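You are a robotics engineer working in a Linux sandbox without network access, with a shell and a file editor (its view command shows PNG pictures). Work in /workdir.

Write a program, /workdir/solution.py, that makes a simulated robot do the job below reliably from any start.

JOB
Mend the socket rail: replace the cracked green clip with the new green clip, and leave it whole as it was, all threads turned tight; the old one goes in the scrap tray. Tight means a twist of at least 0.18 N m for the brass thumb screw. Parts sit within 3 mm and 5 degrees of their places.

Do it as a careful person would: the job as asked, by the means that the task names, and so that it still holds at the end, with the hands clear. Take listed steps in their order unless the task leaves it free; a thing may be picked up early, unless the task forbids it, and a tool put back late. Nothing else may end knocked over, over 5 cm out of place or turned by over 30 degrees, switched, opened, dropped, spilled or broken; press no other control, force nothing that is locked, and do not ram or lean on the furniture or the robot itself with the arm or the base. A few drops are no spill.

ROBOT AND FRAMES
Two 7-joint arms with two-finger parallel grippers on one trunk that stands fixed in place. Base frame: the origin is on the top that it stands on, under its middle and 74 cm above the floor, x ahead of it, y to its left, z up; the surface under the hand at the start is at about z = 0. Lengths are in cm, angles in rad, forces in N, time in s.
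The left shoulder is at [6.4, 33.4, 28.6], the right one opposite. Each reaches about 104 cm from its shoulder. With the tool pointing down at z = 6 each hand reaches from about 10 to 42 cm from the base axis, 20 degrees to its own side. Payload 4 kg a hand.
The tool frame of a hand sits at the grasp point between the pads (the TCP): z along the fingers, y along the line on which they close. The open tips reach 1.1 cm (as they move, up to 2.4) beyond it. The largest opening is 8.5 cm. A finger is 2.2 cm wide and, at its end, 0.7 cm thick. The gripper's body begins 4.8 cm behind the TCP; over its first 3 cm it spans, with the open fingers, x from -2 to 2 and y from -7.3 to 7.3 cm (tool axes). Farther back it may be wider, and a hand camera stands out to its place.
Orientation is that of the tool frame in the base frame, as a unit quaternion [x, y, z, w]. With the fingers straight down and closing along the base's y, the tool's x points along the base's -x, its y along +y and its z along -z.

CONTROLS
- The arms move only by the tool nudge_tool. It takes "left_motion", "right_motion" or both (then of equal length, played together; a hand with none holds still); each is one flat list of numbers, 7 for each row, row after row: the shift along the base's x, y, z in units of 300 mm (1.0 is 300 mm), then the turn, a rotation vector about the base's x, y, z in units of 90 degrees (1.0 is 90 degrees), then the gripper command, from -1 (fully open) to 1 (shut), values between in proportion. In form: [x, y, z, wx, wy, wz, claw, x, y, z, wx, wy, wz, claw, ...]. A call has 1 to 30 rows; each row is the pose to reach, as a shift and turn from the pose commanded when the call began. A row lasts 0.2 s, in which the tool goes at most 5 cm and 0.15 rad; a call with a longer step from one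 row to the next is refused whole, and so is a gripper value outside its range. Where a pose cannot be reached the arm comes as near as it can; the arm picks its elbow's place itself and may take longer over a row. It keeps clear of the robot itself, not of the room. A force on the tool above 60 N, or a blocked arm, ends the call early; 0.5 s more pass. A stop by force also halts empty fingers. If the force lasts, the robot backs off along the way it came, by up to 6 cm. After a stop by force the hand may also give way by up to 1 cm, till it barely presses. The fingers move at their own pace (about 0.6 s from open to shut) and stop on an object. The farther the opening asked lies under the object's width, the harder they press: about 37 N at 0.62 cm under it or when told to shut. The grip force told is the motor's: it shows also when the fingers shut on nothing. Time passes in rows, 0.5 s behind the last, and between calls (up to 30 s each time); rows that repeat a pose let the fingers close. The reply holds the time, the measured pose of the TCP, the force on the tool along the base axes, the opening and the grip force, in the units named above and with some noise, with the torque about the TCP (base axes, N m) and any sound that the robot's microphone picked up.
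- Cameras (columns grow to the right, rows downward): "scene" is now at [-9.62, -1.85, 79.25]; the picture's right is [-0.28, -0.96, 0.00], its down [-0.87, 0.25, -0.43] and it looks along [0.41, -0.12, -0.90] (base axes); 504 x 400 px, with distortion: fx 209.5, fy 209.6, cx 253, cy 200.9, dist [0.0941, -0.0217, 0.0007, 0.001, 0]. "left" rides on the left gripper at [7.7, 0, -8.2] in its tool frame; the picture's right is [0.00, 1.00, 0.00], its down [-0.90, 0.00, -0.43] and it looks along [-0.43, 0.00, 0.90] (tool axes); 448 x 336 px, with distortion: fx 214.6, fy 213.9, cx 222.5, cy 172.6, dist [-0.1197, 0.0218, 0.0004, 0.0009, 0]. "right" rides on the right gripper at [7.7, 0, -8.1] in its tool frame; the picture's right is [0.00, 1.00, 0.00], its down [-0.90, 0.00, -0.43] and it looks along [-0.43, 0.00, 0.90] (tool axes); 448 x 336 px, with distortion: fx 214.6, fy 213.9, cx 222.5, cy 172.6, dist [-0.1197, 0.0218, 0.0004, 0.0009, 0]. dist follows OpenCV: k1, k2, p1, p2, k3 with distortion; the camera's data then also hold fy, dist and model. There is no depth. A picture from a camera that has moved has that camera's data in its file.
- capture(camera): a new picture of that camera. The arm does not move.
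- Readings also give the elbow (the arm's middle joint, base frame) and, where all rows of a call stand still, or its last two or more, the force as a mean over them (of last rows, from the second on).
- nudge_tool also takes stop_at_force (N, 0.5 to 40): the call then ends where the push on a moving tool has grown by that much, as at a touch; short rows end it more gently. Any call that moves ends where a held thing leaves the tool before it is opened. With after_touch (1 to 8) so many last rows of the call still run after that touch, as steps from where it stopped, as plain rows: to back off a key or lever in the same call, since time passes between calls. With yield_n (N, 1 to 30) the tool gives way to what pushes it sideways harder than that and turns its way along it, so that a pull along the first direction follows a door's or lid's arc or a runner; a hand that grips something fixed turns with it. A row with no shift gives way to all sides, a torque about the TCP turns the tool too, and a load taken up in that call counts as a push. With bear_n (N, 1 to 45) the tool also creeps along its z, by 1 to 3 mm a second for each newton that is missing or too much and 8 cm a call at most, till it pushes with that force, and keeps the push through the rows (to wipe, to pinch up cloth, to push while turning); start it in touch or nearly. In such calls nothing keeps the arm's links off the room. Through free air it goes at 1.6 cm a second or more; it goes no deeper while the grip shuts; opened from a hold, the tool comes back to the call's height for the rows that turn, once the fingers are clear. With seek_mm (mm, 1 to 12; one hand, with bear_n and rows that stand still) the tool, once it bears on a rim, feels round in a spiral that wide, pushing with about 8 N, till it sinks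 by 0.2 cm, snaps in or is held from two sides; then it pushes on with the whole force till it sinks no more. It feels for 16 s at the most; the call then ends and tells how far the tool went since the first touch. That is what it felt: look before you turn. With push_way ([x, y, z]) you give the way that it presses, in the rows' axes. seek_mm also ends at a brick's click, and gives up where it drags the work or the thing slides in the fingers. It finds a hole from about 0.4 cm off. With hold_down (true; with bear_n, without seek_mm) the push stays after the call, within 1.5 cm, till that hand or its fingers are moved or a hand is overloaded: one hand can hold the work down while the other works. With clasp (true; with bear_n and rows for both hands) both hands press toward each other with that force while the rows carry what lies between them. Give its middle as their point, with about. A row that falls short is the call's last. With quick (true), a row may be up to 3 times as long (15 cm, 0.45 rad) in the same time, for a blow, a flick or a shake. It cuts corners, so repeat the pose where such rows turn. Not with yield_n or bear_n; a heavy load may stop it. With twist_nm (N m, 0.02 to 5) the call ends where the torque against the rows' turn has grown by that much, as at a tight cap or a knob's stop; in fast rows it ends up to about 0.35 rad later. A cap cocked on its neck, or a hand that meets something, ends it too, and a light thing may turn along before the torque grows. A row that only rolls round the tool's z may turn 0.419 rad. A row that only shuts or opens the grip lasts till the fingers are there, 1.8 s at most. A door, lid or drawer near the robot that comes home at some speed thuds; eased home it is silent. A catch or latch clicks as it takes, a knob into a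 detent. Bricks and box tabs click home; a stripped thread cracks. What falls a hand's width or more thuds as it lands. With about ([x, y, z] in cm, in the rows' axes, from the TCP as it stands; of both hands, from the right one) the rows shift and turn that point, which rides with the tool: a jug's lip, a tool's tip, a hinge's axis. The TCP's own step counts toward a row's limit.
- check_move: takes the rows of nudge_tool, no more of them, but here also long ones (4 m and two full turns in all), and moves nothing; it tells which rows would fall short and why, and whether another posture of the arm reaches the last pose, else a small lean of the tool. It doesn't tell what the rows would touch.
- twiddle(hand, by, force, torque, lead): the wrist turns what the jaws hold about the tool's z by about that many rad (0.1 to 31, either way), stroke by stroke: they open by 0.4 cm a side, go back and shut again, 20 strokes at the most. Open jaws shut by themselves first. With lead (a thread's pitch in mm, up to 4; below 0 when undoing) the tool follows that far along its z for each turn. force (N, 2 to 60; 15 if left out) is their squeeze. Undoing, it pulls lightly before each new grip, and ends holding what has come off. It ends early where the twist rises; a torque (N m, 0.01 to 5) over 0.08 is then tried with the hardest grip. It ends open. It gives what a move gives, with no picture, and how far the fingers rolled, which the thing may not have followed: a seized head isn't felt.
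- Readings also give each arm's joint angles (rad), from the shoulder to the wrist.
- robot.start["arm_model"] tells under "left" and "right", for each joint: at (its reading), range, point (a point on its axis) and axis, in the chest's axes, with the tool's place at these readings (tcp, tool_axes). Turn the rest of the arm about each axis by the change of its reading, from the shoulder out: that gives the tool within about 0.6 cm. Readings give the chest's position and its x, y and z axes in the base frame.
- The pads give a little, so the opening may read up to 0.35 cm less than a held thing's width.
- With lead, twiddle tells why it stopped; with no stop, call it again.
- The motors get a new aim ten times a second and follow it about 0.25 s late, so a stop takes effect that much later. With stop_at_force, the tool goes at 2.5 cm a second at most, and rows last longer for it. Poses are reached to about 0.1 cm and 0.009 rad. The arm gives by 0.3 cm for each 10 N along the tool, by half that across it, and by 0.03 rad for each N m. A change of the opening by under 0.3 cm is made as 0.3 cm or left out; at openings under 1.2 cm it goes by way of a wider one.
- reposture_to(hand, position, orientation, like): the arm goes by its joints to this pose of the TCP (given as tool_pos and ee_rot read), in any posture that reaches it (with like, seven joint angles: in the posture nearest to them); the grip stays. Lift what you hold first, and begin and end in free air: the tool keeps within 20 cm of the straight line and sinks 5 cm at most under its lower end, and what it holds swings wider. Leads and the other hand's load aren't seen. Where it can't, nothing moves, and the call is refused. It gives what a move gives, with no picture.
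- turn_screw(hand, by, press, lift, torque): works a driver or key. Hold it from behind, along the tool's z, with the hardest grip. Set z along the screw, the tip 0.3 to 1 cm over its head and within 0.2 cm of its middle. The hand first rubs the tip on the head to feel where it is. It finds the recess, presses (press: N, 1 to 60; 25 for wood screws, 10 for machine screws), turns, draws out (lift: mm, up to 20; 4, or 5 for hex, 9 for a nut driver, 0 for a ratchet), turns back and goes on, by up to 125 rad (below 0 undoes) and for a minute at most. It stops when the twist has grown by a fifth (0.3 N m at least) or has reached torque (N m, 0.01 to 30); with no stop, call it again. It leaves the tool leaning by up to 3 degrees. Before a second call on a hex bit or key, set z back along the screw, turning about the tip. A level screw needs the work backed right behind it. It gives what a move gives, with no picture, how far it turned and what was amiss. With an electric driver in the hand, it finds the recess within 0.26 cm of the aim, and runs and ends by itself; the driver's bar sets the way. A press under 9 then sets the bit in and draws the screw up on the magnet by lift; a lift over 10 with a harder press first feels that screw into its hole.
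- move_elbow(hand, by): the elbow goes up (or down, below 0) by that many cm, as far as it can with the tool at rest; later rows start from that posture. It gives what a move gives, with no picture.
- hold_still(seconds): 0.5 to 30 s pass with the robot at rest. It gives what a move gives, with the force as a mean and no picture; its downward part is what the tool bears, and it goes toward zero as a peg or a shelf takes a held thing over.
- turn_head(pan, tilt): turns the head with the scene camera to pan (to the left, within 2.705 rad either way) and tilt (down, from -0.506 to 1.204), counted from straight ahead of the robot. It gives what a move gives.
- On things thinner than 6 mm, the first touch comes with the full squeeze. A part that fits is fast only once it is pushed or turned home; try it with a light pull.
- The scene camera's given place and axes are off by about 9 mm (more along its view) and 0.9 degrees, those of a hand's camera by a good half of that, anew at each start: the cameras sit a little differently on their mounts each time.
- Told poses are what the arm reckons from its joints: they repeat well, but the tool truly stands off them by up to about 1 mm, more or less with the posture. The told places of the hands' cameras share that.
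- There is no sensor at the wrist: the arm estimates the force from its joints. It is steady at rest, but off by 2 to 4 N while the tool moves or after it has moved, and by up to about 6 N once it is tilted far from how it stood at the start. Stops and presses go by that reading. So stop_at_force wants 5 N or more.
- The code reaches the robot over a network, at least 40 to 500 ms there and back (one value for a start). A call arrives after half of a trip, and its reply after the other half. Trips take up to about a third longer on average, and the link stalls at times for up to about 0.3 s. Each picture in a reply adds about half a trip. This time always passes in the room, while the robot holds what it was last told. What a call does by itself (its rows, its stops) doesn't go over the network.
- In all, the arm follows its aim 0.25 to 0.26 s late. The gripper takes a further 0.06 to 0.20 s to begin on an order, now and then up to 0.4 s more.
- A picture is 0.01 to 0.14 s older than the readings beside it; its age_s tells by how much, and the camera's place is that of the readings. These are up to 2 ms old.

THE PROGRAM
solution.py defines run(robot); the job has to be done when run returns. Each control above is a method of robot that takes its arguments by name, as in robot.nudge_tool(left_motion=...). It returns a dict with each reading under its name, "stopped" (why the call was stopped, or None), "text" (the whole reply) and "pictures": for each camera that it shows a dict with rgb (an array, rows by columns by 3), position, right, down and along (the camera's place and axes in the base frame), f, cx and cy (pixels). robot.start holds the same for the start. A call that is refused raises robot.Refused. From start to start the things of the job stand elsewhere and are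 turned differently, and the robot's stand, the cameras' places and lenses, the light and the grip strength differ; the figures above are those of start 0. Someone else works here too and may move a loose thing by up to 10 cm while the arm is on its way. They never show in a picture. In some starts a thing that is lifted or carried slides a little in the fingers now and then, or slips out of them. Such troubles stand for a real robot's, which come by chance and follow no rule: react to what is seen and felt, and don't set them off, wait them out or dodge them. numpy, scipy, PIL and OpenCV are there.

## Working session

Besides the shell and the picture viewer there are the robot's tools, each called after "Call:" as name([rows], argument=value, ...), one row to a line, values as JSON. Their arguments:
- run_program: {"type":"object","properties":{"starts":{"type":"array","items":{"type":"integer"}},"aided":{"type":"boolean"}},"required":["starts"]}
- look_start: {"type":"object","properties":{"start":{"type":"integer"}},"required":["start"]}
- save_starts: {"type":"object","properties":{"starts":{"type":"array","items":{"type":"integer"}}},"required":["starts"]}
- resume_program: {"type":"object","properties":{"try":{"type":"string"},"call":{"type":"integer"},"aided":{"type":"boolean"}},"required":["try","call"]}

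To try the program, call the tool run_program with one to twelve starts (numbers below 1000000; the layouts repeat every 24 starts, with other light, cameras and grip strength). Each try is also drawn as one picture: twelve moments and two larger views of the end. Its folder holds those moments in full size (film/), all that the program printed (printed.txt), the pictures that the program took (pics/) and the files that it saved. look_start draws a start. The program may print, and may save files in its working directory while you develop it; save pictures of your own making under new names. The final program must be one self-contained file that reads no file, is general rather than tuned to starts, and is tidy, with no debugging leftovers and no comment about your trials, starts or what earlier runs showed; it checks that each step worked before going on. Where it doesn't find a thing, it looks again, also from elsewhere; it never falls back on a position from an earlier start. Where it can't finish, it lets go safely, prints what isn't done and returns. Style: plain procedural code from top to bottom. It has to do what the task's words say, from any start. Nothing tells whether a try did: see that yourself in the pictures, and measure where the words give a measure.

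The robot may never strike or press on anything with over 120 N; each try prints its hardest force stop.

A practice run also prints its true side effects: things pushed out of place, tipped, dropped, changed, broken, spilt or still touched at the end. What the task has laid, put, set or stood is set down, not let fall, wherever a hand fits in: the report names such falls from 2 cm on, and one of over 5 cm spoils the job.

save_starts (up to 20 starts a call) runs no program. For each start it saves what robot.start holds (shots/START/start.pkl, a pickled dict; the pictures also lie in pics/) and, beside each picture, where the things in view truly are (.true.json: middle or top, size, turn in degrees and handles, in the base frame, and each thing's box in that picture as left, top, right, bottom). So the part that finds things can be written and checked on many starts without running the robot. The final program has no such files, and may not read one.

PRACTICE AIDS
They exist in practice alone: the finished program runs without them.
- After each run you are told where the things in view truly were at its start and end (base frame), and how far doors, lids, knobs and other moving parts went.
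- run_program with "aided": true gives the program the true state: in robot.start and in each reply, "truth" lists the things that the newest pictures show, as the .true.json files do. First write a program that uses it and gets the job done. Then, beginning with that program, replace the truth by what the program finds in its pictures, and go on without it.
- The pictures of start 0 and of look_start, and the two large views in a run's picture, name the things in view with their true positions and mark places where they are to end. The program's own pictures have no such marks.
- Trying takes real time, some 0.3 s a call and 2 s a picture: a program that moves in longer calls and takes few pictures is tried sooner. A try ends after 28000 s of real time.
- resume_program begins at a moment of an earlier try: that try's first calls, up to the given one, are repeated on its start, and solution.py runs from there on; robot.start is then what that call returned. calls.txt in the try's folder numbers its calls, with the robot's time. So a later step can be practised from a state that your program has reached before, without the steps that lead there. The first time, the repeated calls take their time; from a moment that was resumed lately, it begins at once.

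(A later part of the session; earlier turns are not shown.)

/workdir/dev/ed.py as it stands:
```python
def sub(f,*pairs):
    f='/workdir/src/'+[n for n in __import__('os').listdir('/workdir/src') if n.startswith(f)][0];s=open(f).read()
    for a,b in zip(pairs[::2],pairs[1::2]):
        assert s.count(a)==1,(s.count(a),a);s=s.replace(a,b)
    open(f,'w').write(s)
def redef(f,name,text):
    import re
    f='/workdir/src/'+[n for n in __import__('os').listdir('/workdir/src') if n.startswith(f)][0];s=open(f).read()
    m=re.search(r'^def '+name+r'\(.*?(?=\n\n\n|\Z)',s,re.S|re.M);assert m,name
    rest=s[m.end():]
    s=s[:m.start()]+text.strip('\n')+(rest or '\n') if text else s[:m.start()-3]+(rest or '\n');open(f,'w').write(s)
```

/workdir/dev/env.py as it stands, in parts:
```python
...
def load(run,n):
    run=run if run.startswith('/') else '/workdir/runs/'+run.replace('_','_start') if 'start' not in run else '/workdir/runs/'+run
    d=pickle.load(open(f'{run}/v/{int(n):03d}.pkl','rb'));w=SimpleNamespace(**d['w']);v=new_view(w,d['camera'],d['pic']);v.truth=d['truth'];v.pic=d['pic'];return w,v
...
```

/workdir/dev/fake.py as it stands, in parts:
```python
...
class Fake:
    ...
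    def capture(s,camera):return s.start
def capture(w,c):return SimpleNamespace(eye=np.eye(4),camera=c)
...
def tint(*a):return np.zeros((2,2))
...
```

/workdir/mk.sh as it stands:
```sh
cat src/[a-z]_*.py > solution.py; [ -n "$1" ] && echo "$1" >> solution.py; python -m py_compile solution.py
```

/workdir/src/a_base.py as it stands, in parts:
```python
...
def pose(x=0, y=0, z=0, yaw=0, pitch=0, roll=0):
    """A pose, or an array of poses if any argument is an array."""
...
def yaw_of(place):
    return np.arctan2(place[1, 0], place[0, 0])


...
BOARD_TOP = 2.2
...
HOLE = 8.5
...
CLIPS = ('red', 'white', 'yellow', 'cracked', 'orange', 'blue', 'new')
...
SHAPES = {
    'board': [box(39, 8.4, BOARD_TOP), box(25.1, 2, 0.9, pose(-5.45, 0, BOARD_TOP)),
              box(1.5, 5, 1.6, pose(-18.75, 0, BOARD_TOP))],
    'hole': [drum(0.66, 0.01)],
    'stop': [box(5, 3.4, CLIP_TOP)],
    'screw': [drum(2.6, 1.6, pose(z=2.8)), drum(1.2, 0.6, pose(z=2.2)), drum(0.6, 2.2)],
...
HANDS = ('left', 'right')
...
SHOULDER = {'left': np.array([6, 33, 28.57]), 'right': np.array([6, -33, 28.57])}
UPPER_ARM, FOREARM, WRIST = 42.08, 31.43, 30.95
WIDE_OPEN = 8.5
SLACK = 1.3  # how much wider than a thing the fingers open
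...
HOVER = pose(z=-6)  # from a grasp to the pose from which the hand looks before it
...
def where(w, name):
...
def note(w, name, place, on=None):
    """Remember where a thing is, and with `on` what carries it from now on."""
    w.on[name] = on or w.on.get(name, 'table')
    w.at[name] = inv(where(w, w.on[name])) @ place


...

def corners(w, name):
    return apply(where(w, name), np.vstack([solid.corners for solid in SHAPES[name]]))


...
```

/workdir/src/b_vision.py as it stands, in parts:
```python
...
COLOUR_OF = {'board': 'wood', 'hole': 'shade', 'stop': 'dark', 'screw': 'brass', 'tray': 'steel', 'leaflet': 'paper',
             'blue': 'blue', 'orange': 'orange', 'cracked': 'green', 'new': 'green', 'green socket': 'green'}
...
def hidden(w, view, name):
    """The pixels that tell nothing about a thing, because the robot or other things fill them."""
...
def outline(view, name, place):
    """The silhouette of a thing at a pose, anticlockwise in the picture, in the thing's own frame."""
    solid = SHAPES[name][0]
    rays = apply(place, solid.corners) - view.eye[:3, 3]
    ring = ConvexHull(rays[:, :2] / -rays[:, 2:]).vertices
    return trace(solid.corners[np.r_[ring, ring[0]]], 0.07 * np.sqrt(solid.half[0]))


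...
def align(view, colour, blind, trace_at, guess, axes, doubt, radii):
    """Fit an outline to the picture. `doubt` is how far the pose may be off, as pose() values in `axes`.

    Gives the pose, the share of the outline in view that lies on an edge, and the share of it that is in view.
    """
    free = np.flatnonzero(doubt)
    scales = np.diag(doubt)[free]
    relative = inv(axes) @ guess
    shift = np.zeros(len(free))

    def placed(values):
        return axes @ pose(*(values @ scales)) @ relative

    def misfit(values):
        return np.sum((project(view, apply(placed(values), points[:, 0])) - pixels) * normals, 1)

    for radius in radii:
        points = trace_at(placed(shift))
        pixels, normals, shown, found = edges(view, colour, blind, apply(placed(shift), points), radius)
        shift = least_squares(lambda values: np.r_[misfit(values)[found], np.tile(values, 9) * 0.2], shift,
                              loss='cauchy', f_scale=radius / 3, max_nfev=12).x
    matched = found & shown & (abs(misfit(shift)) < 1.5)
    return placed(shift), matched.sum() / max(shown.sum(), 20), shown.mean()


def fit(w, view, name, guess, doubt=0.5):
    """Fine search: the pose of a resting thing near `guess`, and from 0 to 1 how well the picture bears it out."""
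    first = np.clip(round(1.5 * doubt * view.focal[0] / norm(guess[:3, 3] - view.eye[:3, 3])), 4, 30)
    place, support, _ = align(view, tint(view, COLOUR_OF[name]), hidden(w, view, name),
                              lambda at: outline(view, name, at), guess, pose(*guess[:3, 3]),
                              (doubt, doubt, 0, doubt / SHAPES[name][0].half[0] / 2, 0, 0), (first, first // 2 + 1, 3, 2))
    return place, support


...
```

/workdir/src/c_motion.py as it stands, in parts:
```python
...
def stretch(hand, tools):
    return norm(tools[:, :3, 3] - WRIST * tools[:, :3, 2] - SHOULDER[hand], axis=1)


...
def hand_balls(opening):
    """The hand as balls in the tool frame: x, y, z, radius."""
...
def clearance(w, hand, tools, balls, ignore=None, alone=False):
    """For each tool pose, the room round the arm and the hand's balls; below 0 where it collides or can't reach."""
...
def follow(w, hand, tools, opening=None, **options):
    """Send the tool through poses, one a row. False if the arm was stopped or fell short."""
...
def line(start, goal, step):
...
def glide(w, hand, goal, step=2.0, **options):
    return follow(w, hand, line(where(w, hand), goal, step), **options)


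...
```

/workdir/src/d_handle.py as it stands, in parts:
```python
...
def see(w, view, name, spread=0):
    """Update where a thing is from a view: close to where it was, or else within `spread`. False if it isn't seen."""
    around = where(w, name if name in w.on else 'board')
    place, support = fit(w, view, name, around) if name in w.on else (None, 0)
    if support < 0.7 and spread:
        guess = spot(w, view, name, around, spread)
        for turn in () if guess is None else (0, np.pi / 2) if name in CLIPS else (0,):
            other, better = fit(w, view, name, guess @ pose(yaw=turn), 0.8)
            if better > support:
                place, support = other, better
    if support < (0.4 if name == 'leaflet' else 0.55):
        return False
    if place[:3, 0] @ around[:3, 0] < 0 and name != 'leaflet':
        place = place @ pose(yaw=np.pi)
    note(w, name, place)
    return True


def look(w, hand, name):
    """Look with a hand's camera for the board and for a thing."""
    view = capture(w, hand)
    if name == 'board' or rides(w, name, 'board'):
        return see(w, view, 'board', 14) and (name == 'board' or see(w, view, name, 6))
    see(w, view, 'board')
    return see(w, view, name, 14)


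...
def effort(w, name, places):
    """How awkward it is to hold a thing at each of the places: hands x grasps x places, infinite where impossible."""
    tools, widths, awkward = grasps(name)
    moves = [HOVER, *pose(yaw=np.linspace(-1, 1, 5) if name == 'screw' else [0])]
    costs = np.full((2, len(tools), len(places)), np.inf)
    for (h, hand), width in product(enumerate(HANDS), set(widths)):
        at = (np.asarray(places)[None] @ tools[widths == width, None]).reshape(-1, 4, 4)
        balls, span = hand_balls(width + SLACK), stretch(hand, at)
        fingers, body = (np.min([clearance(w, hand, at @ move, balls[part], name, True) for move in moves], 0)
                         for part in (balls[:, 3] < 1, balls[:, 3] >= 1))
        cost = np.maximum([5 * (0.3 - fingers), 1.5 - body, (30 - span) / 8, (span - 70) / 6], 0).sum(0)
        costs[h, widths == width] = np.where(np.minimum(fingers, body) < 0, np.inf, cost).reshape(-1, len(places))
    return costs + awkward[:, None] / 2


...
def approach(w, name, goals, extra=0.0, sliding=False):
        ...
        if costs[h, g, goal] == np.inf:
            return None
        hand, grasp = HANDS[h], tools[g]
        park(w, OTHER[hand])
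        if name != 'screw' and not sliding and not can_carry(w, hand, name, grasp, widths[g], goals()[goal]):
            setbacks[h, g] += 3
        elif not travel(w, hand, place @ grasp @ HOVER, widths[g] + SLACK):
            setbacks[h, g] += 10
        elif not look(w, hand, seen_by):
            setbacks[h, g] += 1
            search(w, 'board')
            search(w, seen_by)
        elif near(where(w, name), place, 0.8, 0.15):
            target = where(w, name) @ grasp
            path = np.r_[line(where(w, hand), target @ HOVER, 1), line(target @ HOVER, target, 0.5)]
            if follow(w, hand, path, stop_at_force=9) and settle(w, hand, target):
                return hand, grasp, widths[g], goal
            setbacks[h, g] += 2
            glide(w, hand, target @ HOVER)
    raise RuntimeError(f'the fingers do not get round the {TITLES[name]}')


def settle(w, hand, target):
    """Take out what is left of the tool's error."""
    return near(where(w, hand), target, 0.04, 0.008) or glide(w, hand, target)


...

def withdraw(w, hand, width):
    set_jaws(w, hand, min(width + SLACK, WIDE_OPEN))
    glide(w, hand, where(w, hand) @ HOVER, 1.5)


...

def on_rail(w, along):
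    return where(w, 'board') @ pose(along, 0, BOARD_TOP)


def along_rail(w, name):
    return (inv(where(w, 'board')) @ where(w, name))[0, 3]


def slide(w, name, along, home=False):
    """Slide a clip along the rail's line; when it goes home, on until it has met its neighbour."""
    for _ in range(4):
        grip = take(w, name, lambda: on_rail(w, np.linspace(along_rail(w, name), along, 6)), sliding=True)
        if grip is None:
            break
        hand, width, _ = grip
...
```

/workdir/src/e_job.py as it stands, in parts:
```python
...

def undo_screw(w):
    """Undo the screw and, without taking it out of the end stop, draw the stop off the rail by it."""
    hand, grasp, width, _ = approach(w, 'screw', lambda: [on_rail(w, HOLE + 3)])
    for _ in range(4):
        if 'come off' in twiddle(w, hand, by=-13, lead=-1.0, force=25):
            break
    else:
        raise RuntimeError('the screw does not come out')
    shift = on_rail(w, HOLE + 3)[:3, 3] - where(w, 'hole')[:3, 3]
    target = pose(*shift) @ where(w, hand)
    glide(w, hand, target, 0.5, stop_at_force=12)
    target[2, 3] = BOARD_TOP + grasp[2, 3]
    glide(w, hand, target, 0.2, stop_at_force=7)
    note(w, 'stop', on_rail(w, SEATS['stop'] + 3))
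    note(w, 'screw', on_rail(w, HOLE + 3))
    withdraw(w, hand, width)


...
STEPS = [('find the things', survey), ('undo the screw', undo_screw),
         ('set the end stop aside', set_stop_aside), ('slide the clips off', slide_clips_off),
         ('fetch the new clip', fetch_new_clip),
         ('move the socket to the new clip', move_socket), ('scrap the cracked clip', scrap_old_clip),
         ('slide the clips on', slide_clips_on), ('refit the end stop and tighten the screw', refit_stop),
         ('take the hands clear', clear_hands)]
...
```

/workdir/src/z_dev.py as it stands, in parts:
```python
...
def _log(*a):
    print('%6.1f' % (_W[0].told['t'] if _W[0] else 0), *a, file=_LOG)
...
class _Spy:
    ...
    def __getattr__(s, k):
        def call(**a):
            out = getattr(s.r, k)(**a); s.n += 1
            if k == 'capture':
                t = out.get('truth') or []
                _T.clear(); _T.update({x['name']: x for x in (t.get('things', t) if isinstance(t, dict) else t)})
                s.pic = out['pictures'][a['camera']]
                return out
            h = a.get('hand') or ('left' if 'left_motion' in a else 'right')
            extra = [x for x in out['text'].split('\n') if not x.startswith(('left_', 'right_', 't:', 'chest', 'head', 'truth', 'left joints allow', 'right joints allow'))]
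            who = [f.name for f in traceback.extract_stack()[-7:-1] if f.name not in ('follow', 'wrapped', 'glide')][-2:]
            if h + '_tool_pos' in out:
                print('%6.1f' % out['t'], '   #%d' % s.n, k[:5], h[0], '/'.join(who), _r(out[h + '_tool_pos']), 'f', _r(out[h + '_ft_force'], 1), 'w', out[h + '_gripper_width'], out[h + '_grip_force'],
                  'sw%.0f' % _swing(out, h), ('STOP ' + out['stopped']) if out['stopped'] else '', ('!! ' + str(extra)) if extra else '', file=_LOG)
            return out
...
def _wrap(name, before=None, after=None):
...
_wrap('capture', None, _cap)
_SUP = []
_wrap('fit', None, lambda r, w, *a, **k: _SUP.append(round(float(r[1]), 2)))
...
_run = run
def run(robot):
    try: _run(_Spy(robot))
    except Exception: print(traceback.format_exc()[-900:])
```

Call:
run_program(starts=[0,13,19,12], aided=true)

```text
start 0: the program ran to its end; ended at 304 s after 58 calls; force stops 0; side effects: none; picture: runs/011_start0/film.png
truly, at the start (base frame, cm): socket rail board middle [19.7, -17.6, 1.9], turned -72.0 degrees; red clip middle [14.6, -2.3, 3.6], turned -72.0 degrees; red-banded socket middle [14.6, -2.3, 5.6], turned -72.0 degrees; white clip middle [15.8, -5.9, 3.6], turned -72.0 degrees; white-banded socket middle [15.8, -5.9, 5.6], turned -72.0 degrees; yellow clip middle [17.0, -9.5, 3.6], turned -72.0 degrees; yellow-banded socket middle [17.0, -9.5, 5.6], turned -72.0 degrees; green clip middle [-3.0, -17.8, 1.4], turned -61.0 degrees; green-banded socket middle [18.2, -13.2, 5.6], turned -72.0 degrees; orange clip middle [19.4, -16.8, 3.6], turned -72.0 degrees; orange-banded socket middle [19.4, -16.8, 5.6], turned -72.0 degrees; blue clip middle [20.6, -20.4, 3.6],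 turned -72.0 degrees; blue-banded socket middle [20.6, -20.4, 5.6], turned -72.0 degrees; end stop middle [22.0, -24.6, 3.0], turned -72.0 degrees; brass thumb screw middle [22.3, -25.7, 3.8], turned -72.0 degrees; cracked green clip middle [18.2, -13.2, 3.6], turned -72.0 degrees
truly, at the end (base frame, cm): socket rail board middle [19.7, -17.6, 1.9], turned -72.0 degrees; red clip middle [14.6, -2.3, 3.6], turned -72.0 degrees; red-banded socket middle [14.6, -2.3, 5.6], turned -72.0 degrees; white clip middle [15.8, -5.9, 3.6], turned -72.0 degrees; white-banded socket middle [15.8, -5.9, 5.6], turned -72.0 degrees; yellow clip middle [17.0, -9.6, 3.6], turned -72.0 degrees; yellow-banded socket middle [17.0, -9.6, 5.6], turned -72.0 degrees; green clip middle [-3.0, -17.8, 1.4], turned -61.0 degrees; green-banded socket middle [18.2, -13.2, 5.6], turned -72.0 degrees; orange clip middle [19.4, -16.8, 3.6], turned -72.0 degrees; orange-banded socket middle [19.4, -16.8, 5.6], turned -72.0 degrees; blue clip middle [20.6, -20.4, 3.6], turned -72.0 degrees; blue-banded socket middle [20.6, -20.4, 5.6], turned -72.0 degrees; end stop middle [22.8, -27.4, 3.0], turned -69.0 degrees; brass thumb screw middle [23.1, -28.5, 4.4], turned -83.0 degrees; cracked green clip middle [18.2, -13.2, 3.6], turned -72.0 degrees
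Stopped because the left hand finds no way to a resting place. Not done: set the end stop aside; slide the clips off; fetch the new clip; move the socket to the new clip; scrap the cracked clip; slide the clips on; refit the end stop and tighten the screw; take the hands clear

start 13: the program ran to its end; ended at 267 s after 76 calls; force stops 0; side effects: none; picture: runs/011_start13/film.png
truly, at the start (base frame, cm): socket rail board middle [35.3, 30.0, 1.9], turned -120.0 degrees; red clip middle [43.3, 44.1, 3.6], turned -120.0 degrees; red-banded socket middle [43.3, 44.1, 5.6], turned -120.0 degrees; white clip middle [41.4, 40.7, 3.6], turned -120.0 degrees; white-banded socket middle [41.4, 40.7, 5.6], turned -120.0 degrees; yellow clip middle [39.5, 37.4, 3.6], turned -120.0 degrees; yellow-banded socket middle [39.5, 37.4, 5.6], turned -120.0 degrees; green clip middle [22.6, 43.7, 1.4], turned -90.0 degrees; green-banded socket middle [37.6, 34.1, 5.6], turned -120.0 degrees; orange clip middle [35.8, 30.8, 3.6], turned -120.0 degrees; orange-banded socket middle [35.8, 30.8, 5.6], turned -120.0 degrees; blue clip middle [33.9, 27.5, 3.6], turned -120.0 degrees; blue-banded socket middle [33.9, 27.5, 5.6], turned -120.0 degrees; end stop middle [31.7, 23.6, 3.0], turned -120.0 degrees; brass thumb screw middle [31.2, 22.7, 3.8], turned -120.0 degrees; cracked green clip middle [37.6, 34.1, 3.6], turned -120.0 degrees
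truly, at the end (base frame, cm): socket rail board middle [35.3, 30.1, 1.9], turned -120.0 degrees; red clip middle [43.3, 44.1, 3.6], turned -120.0 degrees; red-banded socket middle [43.3, 44.1, 5.6], turned -120.0 degrees; white clip middle [41.4, 40.7, 3.6], turned -120.0 degrees; white-banded socket middle [41.4, 40.7, 5.6], turned -120.0 degrees; yellow clip middle [39.5, 37.4, 3.6], turned -120.0 degrees; yellow-banded socket middle [39.5, 37.4, 5.6], turned -120.0 degrees; green clip middle [22.6, 43.7, 1.4], turned -90.0 degrees; green-banded socket middle [37.6, 34.1, 5.6], turned -120.0 degrees; orange clip middle [35.7, 30.8, 3.6], turned -120.0 degrees; orange-banded socket middle [35.7, 30.8, 5.6], turned -120.0 degrees; blue clip middle [33.8, 27.5, 3.6], turned -120.0 degrees; blue-banded socket middle [33.8, 27.5, 5.6], turned -120.0 degrees; end stop middle [30.2, 21.1, 3.0], turned -120.0 degrees; brass thumb screw middle [29.6, 20.1, 4.4], turned -46.0 degrees; cracked green clip middle [37.6, 34.1, 3.6], turned -120.0 degrees
Stopped because the left hand finds no way to a resting place. Not done: set the end stop aside; slide the clips off; fetch the new clip; move the socket to the new clip; scrap the cracked clip; slide the clips on; refit the end stop and tighten the screw; take the hands clear

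start 19: the program ran to its end; ended at 333 s after 80 calls; force stops 0; side effects: none; picture: runs/011_start19/film.png
truly, at the start (base frame, cm): socket rail board middle [22.5, -32.8, 1.9], turned -41.0 degrees; red clip middle [10.4, -22.3, 3.6], turned -41.0 degrees; red-banded socket middle [10.4, -22.3, 5.6], turned -41.0 degrees; white clip middle [13.3, -24.8, 3.6], turned -41.0 degrees; white-banded socket middle [13.3, -24.8, 5.6], turned -41.0 degrees; yellow clip middle [16.1, -27.3, 3.6], turned -41.0 degrees; yellow-banded socket middle [16.1, -27.3, 5.6], turned -41.0 degrees; green clip middle [-3.5, -14.6, 1.4], turned -69.0 degrees; green-banded socket middle [19.0, -29.8, 5.6], turned -41.0 degrees; orange clip middle [21.9, -32.3, 3.6], turned -41.0 degrees; orange-banded socket middle [21.9, -32.3, 5.6], turned -41.0 degrees; blue clip middle [24.8, -34.8, 3.6], turned -41.0 degrees; blue-banded socket middle [24.8, -34.8, 5.6], turned -41.0 degrees; end stop middle [28.1, -37.7, 3.0], turned -41.0 degrees; brass thumb screw middle [29.0, -38.4, 3.8], turned -41.0 degrees; cracked green clip middle [19.0, -29.8, 3.6], turned -41.0 degrees
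truly, at the end (base frame, cm): socket rail board middle [22.5, -32.8, 1.9], turned -41.0 degrees; red clip middle [10.4, -22.2, 3.6], turned -41.0 degrees; red-banded socket middle [10.4, -22.2, 5.6], turned -41.0 degrees; white clip middle [13.2, -24.7, 3.6], turned -41.0 degrees; white-banded socket middle [13.2, -24.7, 5.6], turned -41.0 degrees; yellow clip middle [16.1, -27.2, 3.6], turned -41.0 degrees; yellow-banded socket middle [16.1, -27.2, 5.6], turned -41.0 degrees; green clip middle [-3.5, -14.6, 1.4], turned -69.0 degrees; green-banded socket middle [19.0, -29.7, 5.6], turned -41.0 degrees; orange clip middle [21.9, -32.2, 3.6], turned -41.0 degrees; orange-banded socket middle [21.9, -32.2, 5.6], turned -41.0 degrees; blue clip middle [24.7, -34.7, 3.6], turned -41.0 degrees; blue-banded socket middle [24.7, -34.7, 5.6], turned -41.0 degrees; end stop middle [30.2, -39.7, 3.0], turned -40.0 degrees; brass thumb screw middle [31.1, -40.4, 4.4], turned -135.0 degrees; cracked green clip middle [19.0, -29.7, 3.6], turned -41.0 degrees
Stopped because the right hand finds no way to a resting place. Not done: set the end stop aside; slide the clips off; fetch the new clip; move the socket to the new clip; scrap the cracked clip; slide the clips on; refit the end stop and tighten the screw; take the hands clear

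start 12: the program ran to its end; ended at 365 s after 87 calls; force stops 0; side effects: none; picture: runs/011_start12/film.png
truly, at the start (base frame, cm): socket rail board middle [27.7, -26.8, 1.9], turned -76.0 degrees; red clip middle [23.8, -11.2, 3.6], turned -76.0 degrees; red-banded socket middle [23.8, -11.2, 5.6], turned -76.0 degrees; white clip middle [24.7, -14.8, 3.6], turned -76.0 degrees; white-banded socket middle [24.7, -14.8, 5.6], turned -76.0 degrees; yellow clip middle [25.6, -18.5, 3.6], turned -76.0 degrees; yellow-banded socket middle [25.6, -18.5, 5.6], turned -76.0 degrees; green clip middle [6.4, -9.0, 1.4], turned -67.0 degrees; green-banded socket middle [26.6, -22.2, 5.6], turned -76.0 degrees; orange clip middle [27.5, -25.9, 3.6], turned -76.0 degrees; orange-banded socket middle [27.5, -25.9, 5.6], turned -76.0 degrees; blue clip middle [28.5, -29.6, 3.6], turned -76.0 degrees; blue-banded socket middle [28.5, -29.6, 5.6], turned -76.0 degrees; end stop middle [29.6, -33.9, 3.0], turned -76.0 degrees; brass thumb screw middle [29.8, -35.0, 3.8], turned -76.0 degrees; cracked green clip middle [26.6, -22.2, 3.6], turned -76.0 degrees
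truly, at the end (base frame, cm): socket rail board middle [27.6, -26.7, 1.9], turned -76.0 degrees; red clip middle [23.7, -11.2, 3.6], turned -76.0 degrees; red-banded socket middle [23.7, -11.2, 5.6], turned -76.0 degrees; white clip middle [24.6, -14.9, 3.6], turned -76.0 degrees; white-banded socket middle [24.6, -14.9, 5.6], turned -76.0 degrees; yellow clip middle [25.5, -18.5, 3.6], turned -76.0 degrees; yellow-banded socket middle [25.5, -18.5, 5.6], turned -76.0 degrees; green clip middle [6.4, -9.0, 1.4], turned -67.0 degrees; green-banded socket middle [26.5, -22.2, 5.6], turned -76.0 degrees; orange clip middle [27.4, -25.9, 3.6], turned -76.0 degrees; orange-banded socket middle [27.4, -25.9, 5.6], turned -76.0 degrees; blue clip middle [28.3, -29.6, 3.6], turned -76.0 degrees; blue-banded socket middle [28.3, -29.6, 5.6], turned -76.0 degrees; end stop middle [30.1, -36.7, 3.0], turned -78.0 degrees; brass thumb screw middle [30.4, -37.9, 4.4], turned 107.0 degrees; cracked green clip middle [26.5, -22.2, 3.6], turned -76.0 degrees
Stopped because the right hand finds no way to a resting place. Not done: set the end stop aside; slide the clips off; fetch the new clip; move the socket to the new clip; scrap the cracked clip; slide the clips on; refit the end stop and tighten the screw; take the hands clear
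```

```bash
cd /workdir; sed -n '/STEP undo/,$p' runs/011_start0/log.txt | cut -c1-230 | uniq -c | head -60; grep -h twidd runs/011_start{19,12}/log.txt | cut -c1-330
```

```text
      1   54.2 STEP undo the screw call 28
      1   56.5    #29 nudge l travel/set_jaws [-1.51, -15.63, 13.63] f [2.1, -0.4, -0.5] w 3.88 0.1 sw0  
      1   59.2    #30 nudge l approach/travel [8.03, -12.32, 18.43] f [0.5, 0.1, -0.9] w 3.88 0.0 sw-6  
      1   61.7    #31 nudge l approach/travel [22.23, -25.59, 12.43] f [-0.4, 0.9, 2.2] w 3.88 0.1 sw-13  
      1   61.7   see v11 l board ok [0.98] at [19.77, -17.76, 0.0] y-71.7 ERR [0.07, -0.16] dz 0.00 dyaw 0.3 tilt 0
      1   61.7   see v11 l screw ok [1.0] at [8.51, 0.0, 1.6] y2.8 ERR [0.14, -0.14] dz -0.00 dyaw 3.1 tilt 0
      1   65.7    #33 nudge l undo_screw/approach [22.37, -25.93, 6.37] f [0.1, 0.6, 1.4] w 3.88 0.1 sw-14  
      1   66.8    #34 nudge l approach/settle [22.5, -25.83, 6.55] f [-0.1, -0.1, 0.9] w 3.88 0.0 sw-14  
      1   66.8 approach screw ('left', 0, 0)
      1  140.9    #35 twidd l undo_screw/twiddle [22.42, -25.72, 6.74] f [-0.6, 1.7, 1.2] w 3.88 0.1 sw1  !! ['fingers rolled: -13.003', 'strokes: 6']
      1  215.9    #36 twidd l undo_screw/twiddle [22.39, -25.71, 6.98] f [0.0, -0.2, -0.1] w 3.84 0.0 sw2  !! ['fingers rolled: -13.003', 'strokes: 6']
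      1  273.8    #37 twidd l undo_screw/twiddle [22.38, -25.71, 7.65] f [-1.3, 1.9, -0.2] w 2.55 36.6 sw-23 STOP it has come off its thread and is still held !! ['fingers rolled: -11.694', 'strokes: 5', 'stopped: it has come off its thre
      1  276.2    #38 nudge l g/undo_screw [23.32, -28.58, 7.64] f [0.7, 1.8, -0.5] w 2.55 36.5 sw-23  
      1  277.9    #39 nudge l g/undo_screw [23.32, -28.59, 7.21] f [0.0, 1.6, 2.6] w 2.55 37.0 sw-23  
      1  277.9 off [0.173, 0.002]
      1  279.6    #40 nudge l withdraw/set_jaws [23.34, -28.58, 7.05] f [-0.1, 1.2, 0.8] w 3.91 0.1 sw-23  
      1  279.6 off [0.162, 0.0]
      1  281.3    #41 nudge l undo_screw/withdraw [23.42, -28.55, 13.09] f [0.9, 0.1, -0.5] w 3.91 0.0 sw-23  
      1  281.3 STEP set the end stop aside call 41
      1  281.3 CARRY stop
      1  283.9    #42 nudge l approach/travel [23.38, -28.49, 12.78] f [-0.4, 0.1, -0.2] w 3.91 0.0 sw-94  !! ['left hand out of reach, approached as far as the arm can: row 5 (row 5: joint 7 at its end (1 is at the shoulder); short by 0.
      1  283.9 SHORT [1.073, 1.281]
      1  285.3    #43 nudge l approach/travel [23.38, -28.43, 12.75] f [-0.9, 0.7, -0.2] w 3.91 0.1 sw-94  !! ['left hand out of reach, approached as far as the arm can: row 2 (row 2: joint 7 at its end (1 is at the shoulder); short by 0.
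      1  285.3 SHORT [1.431, 1.414]
      1  286.6    #44 nudge l approach/travel [23.38, -28.42, 12.74] f [-0.9, 0.7, -0.2] w 3.91 0.1 sw-94  !! ['left hand out of reach, approached as far as the arm can: row 2 (row 2: joint 7 at its end (1 is at the shoulder); short by 0.
      1  286.6 SHORT [1.893, 1.419]
      1  288.1    #45 nudge l approach/travel [23.22, -28.39, 12.73] f [-0.7, 1.3, 0.4] w 3.91 0.1 sw-92  !! ['left hand out of reach, approached as far as the arm can: row 2 (row 2: joint 7 at its end (1 is at the shoulder); short by 0.2
      1  288.1 SHORT [2.37, 1.485]
      1  289.5    #46 nudge l approach/travel [23.25, -28.38, 12.75] f [-0.8, 1.3, 0.4] w 3.91 0.1 sw-92  !! ['left hand out of reach, approached as far as the arm can: row 2 (row 2: joint 7 at its end (1 is at the shoulder); short by 0.1
      1  289.5 SHORT [1.063, 1.416]
      1  290.9    #47 nudge l approach/travel [23.15, -28.38, 12.72] f [-1.0, 1.7, 0.4] w 3.91 0.0 sw-92  !! ['left hand out of reach, approached as far as the arm can: row 2 (row 2: joint 7 at its end (1 is at the shoulder); short by 0.2
      1  290.9 SHORT [2.751, 1.495]
      1  292.3    #48 nudge l approach/travel [23.05, -28.32, 12.73] f [-0.6, 1.7, 0.2] w 3.91 0.0 sw-92  !! ['left hand out of reach, approached as far as the arm can: row 2 (row 2: joint 7 at its end (1 is at the shoulder); short by 0.2
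      1  292.3 SHORT [2.994, 1.495]
      1  293.6    #49 nudge l <genexpr>/travel [23.07, -28.24, 12.76] f [-0.6, 1.3, 0.3] w 3.91 0.0 sw-93  !! ['left hand out of reach, approached as far as the arm can: row 2 (row 2: joint 7 at its end (1 is at the shoulder); short by 1.
      1  293.6 SHORT [23.563, 1.658]
      1  294.8    #50 nudge l <genexpr>/travel [23.07, -28.11, 12.7] f [0.0, 1.1, 1.2] w 3.91 0.0 sw-97  !! ['left hand out of reach, approached as far as the arm can: row 2 (row 2: joint 7 at its end (1 is at the shoulder); short by 1.7 
      1  294.8 SHORT [21.173, 1.527]
      1  295.9    #51 nudge l <genexpr>/travel [23.01, -27.97, 12.81] f [-0.5, 1.1, 1.6] w 3.91 0.1 sw-97  !! ['left hand out of reach, approached as far as the arm can: row 2 (row 2: joint 7 at its end (1 is at the shoulder); short by 2.
      1  295.9 SHORT [21.212, 1.169]
      1  297.1    #52 nudge l <genexpr>/travel [22.95, -27.88, 12.84] f [-1.0, 0.6, 1.5] w 3.91 0.2 sw-99  !! ['left hand out of reach, approached as far as the arm can: row 2 (row 2: joint 7 at its end (1 is at the shoulder); short by 1.
      1  297.1 SHORT [19.351, 1.525]
      1  298.2    #53 nudge l <genexpr>/travel [22.87, -27.75, 12.79] f [-0.6, 0.5, 1.1] w 3.91 0.0 sw-99  !! ['left hand out of reach, approached as far as the arm can: row 2 (row 2: joint 7 at its end (1 is at the shoulder); short by 1.
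      1  298.2 SHORT [19.457, 1.392]
      1  299.4    #54 nudge l <genexpr>/travel [22.91, -27.66, 12.76] f [0.0, 0.2, 0.9] w 3.91 0.0 sw-99  !! ['left hand out of reach, approached as far as the arm can: row 2 (row 2: joint 7 at its end (1 is at the shoulder); short by 1.3
      1  299.4 SHORT [16.536, 1.521]
      1  300.5    #55 nudge l <genexpr>/travel [22.72, -27.51, 12.89] f [0.0, 0.5, 0.8] w 3.91 0.0 sw-99  !! ['left hand out of reach, approached as far as the arm can: row 2 (row 2: joint 7 at its end (1 is at the shoulder); short by 1.7
      1  300.5 SHORT [18.148, 1.271]
      1  301.7    #56 nudge l <genexpr>/travel [22.6, -27.48, 12.87] f [-0.1, 0.7, 0.9] w 3.91 0.0 sw-99  !! ['left hand out of reach, approached as far as the arm can: row 2 (row 2: joint 7 at its end (1 is at the shoulder); short by 1.2
      1  301.7 SHORT [14.146, 1.387]
      1  302.8    #57 nudge l <genexpr>/travel [22.61, -27.48, 12.87] f [-0.1, 0.6, 0.9] w 3.91 0.1 sw-99  !! ['left hand out of reach, approached as far as the arm can: row 2 (row 2: joint 7 at its end (1 is at the shoulder); short by 1.
      1  302.8 SHORT [17.278, 1.391]
      1  304.0    #58 nudge l <genexpr>/travel [22.61, -27.48, 12.87] f [-0.1, 0.6, 0.9] w 3.91 0.1 sw-99  !! ['left hand out of reach, approached as far as the arm can: row 2 (row 2: joint 7 at its end (1 is at the shoulder); short by 1.
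      1  304.0 SHORT [15.292, 1.266]
 145.6    #36 twidd r undo_screw/twiddle [28.92, -38.33, 6.62] f [0.1, 0.5, -1.4] w 3.89 0.0 sw-28  !! ['fingers rolled: -13.003', 'strokes: 5']
 215.7    #37 twidd r undo_screw/twiddle [28.93, -38.32, 6.83] f [-0.7, -1.0, -0.6] w 3.89 0.1 sw-31  !! ['fingers rolled: -13.003', 'strokes: 5']
 268.4    #38 twidd r undo_screw/twiddle [28.88, -38.34, 7.49] f [-0.3, 0.0, -1.7] w 2.6 38.7 sw-45 STOP it has come off its thread and is still held !! ['fingers rolled: -10.123', 'strokes: 4', 'stopped: it has come off its thread and is still held']
 146.3    #38 twidd r undo_screw/twiddle [29.7, -34.96, 6.75] f [-1.8, -0.4, -0.5] w 3.89 0.1 sw-12  !! ['fingers rolled: -13.003', 'strokes: 6']
 220.0    #39 twidd r undo_screw/twiddle [29.65, -35.08, 6.92] f [-2.2, -1.1, -0.5] w 3.84 0.0 sw-19  !! ['fingers rolled: -13.003', 'strokes: 6']
 290.2    #40 twidd r undo_screw/twiddle [29.59, -35.05, 7.01] f [-2.2, 0.8, -1.2] w 3.89 0.0 sw-16 STOP it turns too hard, or the strokes slip, at about 0.56 N m !! ['fingers rolled: -8.378', 'strokes: 7', 'stopped: it turns too hard, or the strokes slip, at about 0.56 N m']
 307.3    #41 twidd r undo_screw/twiddle [29.6, -35.08, 7.48] f [-1.3, -1.3, -1.9] w 2.56 32.9 sw-48 STOP it has come off its thread and is still held !! ['fingers rolled: -2.81', 'strokes: 3', 'stopped: it has come off its thread and is still held']
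```

```bash
cd /workdir && sed -i "s/'sw%.0f' % _swing(out, h),/'sw%.0f' % _swing(out, h), 'q7 %.2f' % out[h + '_joint angles'][6],/" src/z_dev.py && bash mk.sh "
def run(robot):
    w = SimpleNamespace(robot=robot, told=robot.start); h='left'
    C = where(w,h)[:3,3].copy()
    def go(d, n, hold, g=0.085, **k):
        rows=[list(np.array(d)*min(i+1,n)/n/30)+[0,0,0,g] for i in range(n+hold)]
        w.told=robot.nudge_tool(left_motion=np.ravel(rows).tolist(), **k); C[:]+=d
        print(d,n,hold,k,_r(where(w,h)[:3,3]-C), _r(w.told['left_ft_force'],1))
    go([0,0,0],1,0);go([0,0,0],1,3);go([0,0,6],4,1);go([0,0,0],1,0);go([0,0,0],1,0)
    go([0,0,-6],12,1,stop_at_force=9);go([0,0,0],1,0);go([0,0,0],1,0)
    for d in ([.1,0,0],[-.1,0,0],[0,.1,0],[0,-.1,0],[0,0,.1],[0,0,-.1],[.04,.04,.04],[-.04,-.04,-.04]):go(d,1,1)
    go([0,0,6],4,1);go([-12,6,3],4,2);go([0,0,0],1,0);go([12,-6,-3],4,2);go([0,0,0],1,0);go([0,0,-6],12,1);go([0,0,0],1,0)
    print(w.told['left_joint angles'])
    for by in (-1,-2,-3,-4.5,1,2,3):
        t=w.told['t'];w.told=robot.twiddle(hand=h,by=by,lead=float(np.sign(by)),force=25);print(by,round(w.told['t']-t),w.told['strokes'],w.told['left_joint angles'],_r(to_arm(h,where(w,h)[None])[0]))
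"
```

```text
(no output)
```

Call:
resume_program(try="011_start0", call=34, aided=true)

```text
start 0: the program ran to its end; ended at 115 s after 30 calls; force stops 0; side effects: sr stop is still touched; picture: runs/012_start0/film.png
truly, at the start (base frame, cm): socket rail board middle [19.7, -17.6, 1.9], turned -72.0 degrees; red clip middle [14.6, -2.3, 3.6], turned -72.0 degrees; red-banded socket middle [14.6, -2.3, 5.6], turned -72.0 degrees; white clip middle [15.8, -5.9, 3.6], turned -72.0 degrees; white-banded socket middle [15.8, -5.9, 5.6], turned -72.0 degrees; yellow clip middle [17.0, -9.5, 3.6], turned -72.0 degrees; yellow-banded socket middle [17.0, -9.5, 5.6], turned -72.0 degrees; green clip middle [-3.0, -17.8, 1.4], turned -61.0 degrees; green-banded socket middle [18.2, -13.2, 5.6], turned -72.0 degrees; orange clip middle [19.4, -16.8, 3.6], turned -72.0 degrees; orange-banded socket middle [19.4, -16.8, 5.6], turned -72.0 degrees; blue clip middle [20.6, -20.4, 3.6], turned -72.0 degrees; blue-banded socket middle [20.6, -20.4, 5.6], turned -72.0 degrees; end stop middle [22.0, -24.6, 3.0], turned -72.0 degrees; brass thumb screw middle [22.3, -25.7, 3.8], turned -72.0 degrees; cracked green clip middle [18.2, -13.2, 3.6], turned -72.0 degrees
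truly, at the end (base frame, cm): socket rail board middle [19.7, -17.6, 1.9], turned -72.0 degrees; red clip middle [14.6, -2.3, 3.6], turned -72.0 degrees; red-banded socket middle [14.6, -2.3, 5.6], turned -72.0 degrees; white clip middle [15.8, -5.9, 3.6], turned -72.0 degrees; white-banded socket middle [15.8, -5.9, 5.6], turned -72.0 degrees; yellow clip middle [17.0, -9.5, 3.6], turned -72.0 degrees; yellow-banded socket middle [17.0, -9.5, 5.6], turned -72.0 degrees; green clip middle [-3.0, -17.8, 1.4], turned -61.0 degrees; green-banded socket middle [18.2, -13.2, 5.6], turned -72.0 degrees; orange clip middle [19.4, -16.8, 3.6], turned -72.0 degrees; orange-banded socket middle [19.4, -16.8, 5.6], turned -72.0 degrees; blue clip middle [20.6, -20.4, 3.6], turned -72.0 degrees; blue-banded socket middle [20.6, -20.4, 5.6], turned -72.0 degrees; end stop middle [22.0, -24.6, 3.0], turned -72.0 degrees; brass thumb screw middle [22.3, -25.7, 3.8], turned -72.0 degrees; cracked green clip middle [18.2, -13.2, 3.6], turned -72.0 degrees
[0, 0, 0] 1 0 {} [0.01, 0.0, -0.04] [-0.2, 0.0, 0.9]
[0, 0, 0] 1 3 {} [0.01, 0.0, -0.03] [-0.2, 0.0, 0.9]
[0, 0, 6] 4 1 {} [0.06, -0.03, -0.01] [-0.1, 2.0, -0.2]
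[0, 0, 0] 1 0 {} [0.04, -0.02, -0.04] [-0.1, 2.0, -0.2]
[0, 0, 0] 1 0 {} [0.04, -0.02, -0.03] [0.0, 2.1, -0.2]
[0, 0, -6] 12 1 {'stop_at_force': 9} [-0.02, -0.02, -0.06] [-0.2, 0.9, 1.1]
[0, 0, 0] 1 0 {} [-0.01, -0.01, -0.05] [-0.2, 0.9, 1.1]
[0, 0, 0] 1 0 {} [-0.01, -0.01, -0.05] [-0.2, 0.9, 1.2]
[0.1, 0, 0] 1 1 {} [-0.01, -0.03, -0.05] [-0.6, 0.6, 0.9]
[-0.1, 0, 0] 1 1 {} [-0.03, -0.01, -0.05] [-0.2, 0.6, 0.9]
[0, 0.1, 0] 1 1 {} [-0.01, -0.03, -0.06] [0.2, 0.3, 1.2]
[0, -0.1, 0] 1 1 {} [-0.03, -0.02, -0.03] [-0.1, 1.1, 1.4]
[0, 0, 0.1] 1 1 {} [0.0, -0.04, -0.04] [-0.2, 1.0, 0.8]
[0, 0, -0.1] 1 1 {} [-0.02, -0.02, -0.06] [-0.5, 1.2, 0.9]
[0.04, 0.04, 0.04] 1 1 {} [0.06, 0.0, 0.01] [-0.2, 1.2, 0.7]
[-0.04, -0.04, -0.04] 1 1 {} [-0.05, -0.03, -0.07] [0.3, 1.3, 0.4]
[0, 0, 6] 4 1 {} [0.0, -0.03, -0.02] [0.4, 1.1, -0.8]
[-12, 6, 3] 4 2 {} [2.73, -1.38, -0.71] [-0.6, 0.9, -0.1]
[0, 0, 0] 1 0 {} [2.77, -1.39, -0.73] [-0.6, 0.9, 0.0]
[12, -6, -3] 4 2 {} [2.77, -1.36, -0.76] [-1.9, 1.3, 1.6]
[0, 0, 0] 1 0 {} [2.76, -1.36, -0.73] [-1.8, 1.2, 1.6]
[0, 0, -6] 12 1 {} [2.75, -1.4, -0.43] [-1.2, 2.6, 4.7]
[0, 0, 0] 1 0 {} [2.74, -1.4, -0.43] [-1.3, 2.6, 4.8]
[1.396, 1.007, 0.325, 1.056, -0.307, 1.126, 0.117]
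-1 3 0 [1.398, 1.004, 0.323, 1.058, -0.305, 1.127, 0.115] [-1.26, 63.28, 6.25, 0.0, -0.0, 0.06]
-2 2 0 [1.398, 1.005, 0.323, 1.058, -0.305, 1.127, 0.115] [-1.26, 63.29, 6.25, 0.0, -0.0, 0.06]
-3 2 0 [1.398, 1.004, 0.323, 1.058, -0.305, 1.127, 0.115] [-1.26, 63.29, 6.25, 0.0, -0.0, 0.06]
-4.5 2 0 [1.398, 1.004, 0.323, 1.058, -0.305, 1.127, 0.115] [-1.26, 63.29, 6.25, 0.0, -0.0, 0.06]
1 2 0 [1.398, 1.004, 0.323, 1.058, -0.305, 1.127, 0.115] [-1.26, 63.29, 6.25, 0.0, -0.0, 0.06]
2 2 0 [1.398, 1.004, 0.323, 1.058, -0.305, 1.127, 0.115] [-1.26, 63.29, 6.25, 0.0, -0.0, 0.06]
3 2 0 [1.398, 1.004, 0.323, 1.058, -0.305, 1.127, 0.115] [-1.26, 63.29, 6.25, 0.0, -0.0, 0.06]
```

```bash
cd /workdir && bash mk.sh "
def run(robot):
    w = SimpleNamespace(robot=robot, told=robot.start); h='left'
    print(w.told['left_joint angles'])
    for by in (-0.5,-1,-2,-3,-4.5,0.5,1,2,3):
        t=w.told['t'];w.told=robot.twiddle(hand=h,by=by,lead=float(np.sign(by)),force=25);print(by,round(w.told['t']-t),w.told['strokes'],w.told['left_joint angles'],_r(to_arm(h,where(w,h)[None])[0,5]))
"
```

```text
(no output)
```

Call:
resume_program(try="011_start0", call=34, aided=true)

```text
start 0: the program ran to its end; ended at 209 s after 9 calls; force stops 0; side effects: none; picture: runs/013_start0/film.png
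truly, at the start (base frame, cm): socket rail board middle [19.7, -17.6, 1.9], turned -72.0 degrees; red clip middle [14.6, -2.3, 3.6], turned -72.0 degrees; red-banded socket middle [14.6, -2.3, 5.6], turned -72.0 degrees; white clip middle [15.8, -5.9, 3.6], turned -72.0 degrees; white-banded socket middle [15.8, -5.9, 5.6], turned -72.0 degrees; yellow clip middle [17.0, -9.5, 3.6], turned -72.0 degrees; yellow-banded socket middle [17.0, -9.5, 5.6], turned -72.0 degrees; green clip middle [-3.0, -17.8, 1.4], turned -61.0 degrees; green-banded socket middle [18.2, -13.2, 5.6], turned -72.0 degrees; orange clip middle [19.4, -16.8, 3.6], turned -72.0 degrees; orange-banded socket middle [19.4, -16.8, 5.6], turned -72.0 degrees; blue clip middle [20.6, -20.4, 3.6], turned -72.0 degrees; blue-banded socket middle [20.6, -20.4, 5.6], turned -72.0 degrees; end stop middle [22.0, -24.6, 3.0], turned -72.0 degrees; brass thumb screw middle [22.3, -25.7, 3.8], turned -72.0 degrees; cracked green clip middle [18.2, -13.2, 3.6], turned -72.0 degrees
truly, at the end (base frame, cm): socket rail board middle [19.7, -17.6, 1.9], turned -72.0 degrees; red clip middle [14.6, -2.3, 3.6], turned -72.0 degrees; red-banded socket middle [14.6, -2.3, 5.6], turned -72.0 degrees; white clip middle [15.8, -5.9, 3.6], turned -72.0 degrees; white-banded socket middle [15.8, -5.9, 5.6], turned -72.0 degrees; yellow clip middle [17.0, -9.5, 3.6], turned -72.0 degrees; yellow-banded socket middle [17.0, -9.5, 5.6], turned -72.0 degrees; green clip middle [-3.0, -17.8, 1.4], turned -61.0 degrees; green-banded socket middle [18.2, -13.2, 5.6], turned -72.0 degrees; orange clip middle [19.4, -16.8, 3.6], turned -72.0 degrees; orange-banded socket middle [19.4, -16.8, 5.6], turned -72.0 degrees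; blue clip middle [20.6, -20.4, 3.6], turned -72.0 degrees; blue-banded socket middle [20.6, -20.4, 5.6], turned -72.0 degrees; end stop middle [22.0, -24.6, 3.0], turned -72.0 degrees; brass thumb screw middle [22.4, -25.7, 3.9], turned -175.0 degrees; cracked green clip middle [18.2, -13.2, 3.6], turned -72.0 degrees
[1.452, 0.949, 0.33, 1.175, -0.305, 1.063, 0.096]
-0.5 6 1 [1.461, 0.955, 0.353, 1.169, -0.328, 1.073, -0.389] 0.6
-1 6 1 [1.501, 0.963, 0.443, 1.176, -0.412, 1.089, -1.333] 1.59
-2 18 3 [1.573, 0.993, 0.607, 1.175, -0.557, 1.14, -2.197] 2.54
-3 30 3 [1.522, 0.97, 0.497, 1.173, -0.463, 1.114, -2.103] 2.39
-4.5 36 3 [1.286, 0.941, -0.005, 1.152, -0.01, 1.059, -0.606] 0.61
0.5 6 1 [1.232, 0.948, -0.126, 1.148, 0.105, 1.063, -0.18] 0.11
1 7 1 [1.119, 0.977, -0.368, 1.141, 0.323, 1.087, 0.688] -0.89
2 8 2 [0.956, 1.084, -0.794, 1.134, 0.724, 1.199, 2.461] -2.89
3 25 3 [0.981, 1.077, -0.752, 1.121, 0.696, 1.203, 2.344] -2.75
```

```bash
cd /workdir && python - <<'E'
exec(open('dev/ed.py').read())
sub('a',"UPPER_ARM, FOREARM","WRIST_SENSE = {'left': 1, 'right': -1}  # the way the last joint turns about the tool's z\nUPPER_ARM, FOREARM",
'''def corners(''','''def on_rail(w, along):
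    return where(w, 'board') @ pose(along, 0, BOARD_TOP)


def along_rail(w, name):
    return (inv(where(w, 'board')) @ where(w, name))[0, 3]


def engaged(w, name):
    """Whether the rail holds a clip or the end stop, so that it can only slide."""
    return name in (*CLIPS, 'stop') and w.on.get(name) == 'board' and along_rail(w, name) < 7.9


def corners(''')
redef('d','on_rail','');redef('d','along_rail','')
sub('b',"misfit(values)[found]","misfit(values)[found & shown]","""    place, support, _ = align(view, tint(view, COLOUR_OF[name]), hidden(w, view, name),
                              lambda at: outline(view, name, at), guess, pose(*guess[:3, 3]),
                              (doubt, doubt, 0, doubt / SHAPES[name][0].half[0] / 2, 0, 0), (first, first // 2 + 1, 3, 2))
""","""    freedom = (1, 0, 0, 0, 0, 0) if engaged(w, name) else (1, 1, 0, 0.5 / SHAPES[name][0].half[0], 0, 0)
    place, support, _ = align(view, tint(view, COLOUR_OF[name]), hidden(w, view, name),
                              lambda at: outline(view, name, at), guess, pose(*guess[:3, 3], yaw_of(guess)),
                              doubt * np.array(freedom), (first, first // 2 + 1, 3, 2))
""")
sub('d',"    moves = [HOVER, *pose(yaw=np.linspace(-1, 1, 5) if name == 'screw' else [0])]\n","    spins = pose(yaw=np.arange(0, 2 * np.pi, 0.4 if name == 'screw' else 7))\n",
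"balls, span = hand_balls(width + SLACK), stretch(hand, at)","balls, span = np.vstack(hand_balls(width + SLACK) @ spins), stretch(hand, at)",
"np.min([clearance(w, hand, at @ move, balls[part], name, True) for move in moves], 0)","np.minimum(*(clearance(w, hand, each, balls[part], name, True) for each in (at, at @ HOVER)))",
"""            path = np.r_[line(where(w, hand), target @ HOVER, 1), line(target @ HOVER, target, 0.5)]
            if follow(w, hand, path, stop_at_force=9) and settle(w, hand, target):
""","""            if glide(w, hand, target @ HOVER) and glide(w, hand, target, 0.5, stop_at_force=9):
""","target, 0.04, 0.008)","target, 0.08, 0.01)",
"(name == 'board' or see(w, view, name, 6))","(name == 'board' or see(w, view, name, 6 * (not engaged(w, name))))",
"        elif not look(w, hand, seen_by):","        elif not look(w, hand, seen_by) and not engaged(w, seen_by):",
"support < (0.4 if name == 'leaflet' else 0.55)","support < (0.4 if name in ('leaflet', 'cracked') else 0.55)")
sub('e','''def undo_screw(''','''def leave_screw(w, hand, width):
    """Let go of the screw and unwind the wrist."""
    withdraw(w, hand, width)
    wound = WRIST_SENSE[hand] * w.told[hand + '_joint angles'][6]
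    follow(w, hand, where(w, hand) @ pose(yaw=np.linspace(0, -wound, 25)))


def undo_screw(''',"""    note(w, 'screw', on_rail(w, HOLE + 3))
    withdraw(w, hand, width)""","""    note(w, 'screw', on_rail(w, HOLE + 3))
    leave_screw(w, hand, width)""","""    withdraw(w, hand, width)
    look(w, hand, 'stop')""","""    leave_screw(w, hand, width)
    look(w, hand, 'stop')""")
sub('z',"""    try: _run(_Spy(robot))
""","""    try:
        if robot.start['t'] > 1:
            import glob
            for f in sorted(glob.glob('/workdir/runs/*/state*.pkl'))[::-1]:
                d = pickle.load(open(f, 'rb'))
                if abs(d['told']['t'] - robot.start['t']) < 8 and all(norm(np.subtract(d['told'][h + '_tool_pos'], robot.start[h + '_tool_pos'])) < .3 for h in HANDS): break
            else: print('no state'); return
            title = [l for l in open(os.path.dirname(f) + '/log.txt') if 'STEP' in l and l.split()[-1] == f.split('state')[-1][:-4]][0]
            k = [t in title for t, _ in STEPS].index(True); d.pop('told')
            STEPS[:k] = [('load', lambda w: vars(w).update(d))]
        _run(_Spy(robot))
""","_SUP = []","""def _extra(r, w, hand, opening):
    if w.told[hand + '_grip_force'] > 8: capture(w, hand); _log('  inhand v%d' % _N[0])
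_wrap('set_jaws', None, _extra)
_SUP = []""")
E
bash mk.sh; OMP_NUM_THREADS=1 timeout 200 python dev/fake.py 0 15 19 16
```

```text
0 The socket rail is mended.
    sto:L0/0 (z4>15,9) blu:L0/0 ora:L0/0 cra:L0/0 new:L0/0 (z5>6,9) gre:L0/0 (z6>6,9) cra:L0/34 (z7>35,11) new:L0/0 (z5>10,0) new:L0/0 ora:L0/0 blu:L0/0 sto:L0/0 (z4>13,0) scr:L0/0 sim 369 cpu 10
15 The socket rail is mended.
    sto:L180/0 (z4>18,9) blu:L180/0 ora:L180/9 cra:L180/9 new:R180/0 (z1>6,-9) gre:R180/0 (z6>6,-9) cra:L0/0 (z4>30,-4) new:L180/0 (z5>10,0) new:L180/0 ora:L180/0 blu:L180/0 sto:L180/0 (z4>13,0) scr:L180/0 sim 390 cpu 8
19 The socket rail is mended.
    sto:R180/0 (z4>18,9) blu:R0/-26 ora:R0/-26 cra:R0/-26 new:L0/0 (z2>9,9) gre:L-45/11 (z6>9,9) cra:R0/0 (z5>35,0) new:R0/0 (z3>10,0) new:R0/-26 ora:R0/-26 blu:R0/-17 sto:R0/0 (z4>13,0) scr:R0/0 sim 399 cpu 7
16 The socket rail is mended.
    sto:R180/0 (z4>15,-9) blu:R-180/9 ora:R180/17 cra:L180/0 new:L180/0 (z1>0,-9) gre:L135/0 (z6>-0,-9) cra:R180/0 (z7>29,-8) new:L180/0 (z5>10,-0) new:L180/0 ora:L180/0 blu:L180/0 sto:R180/0 (z4>13,0) scr:R180/0 sim 384 cpu 5
```

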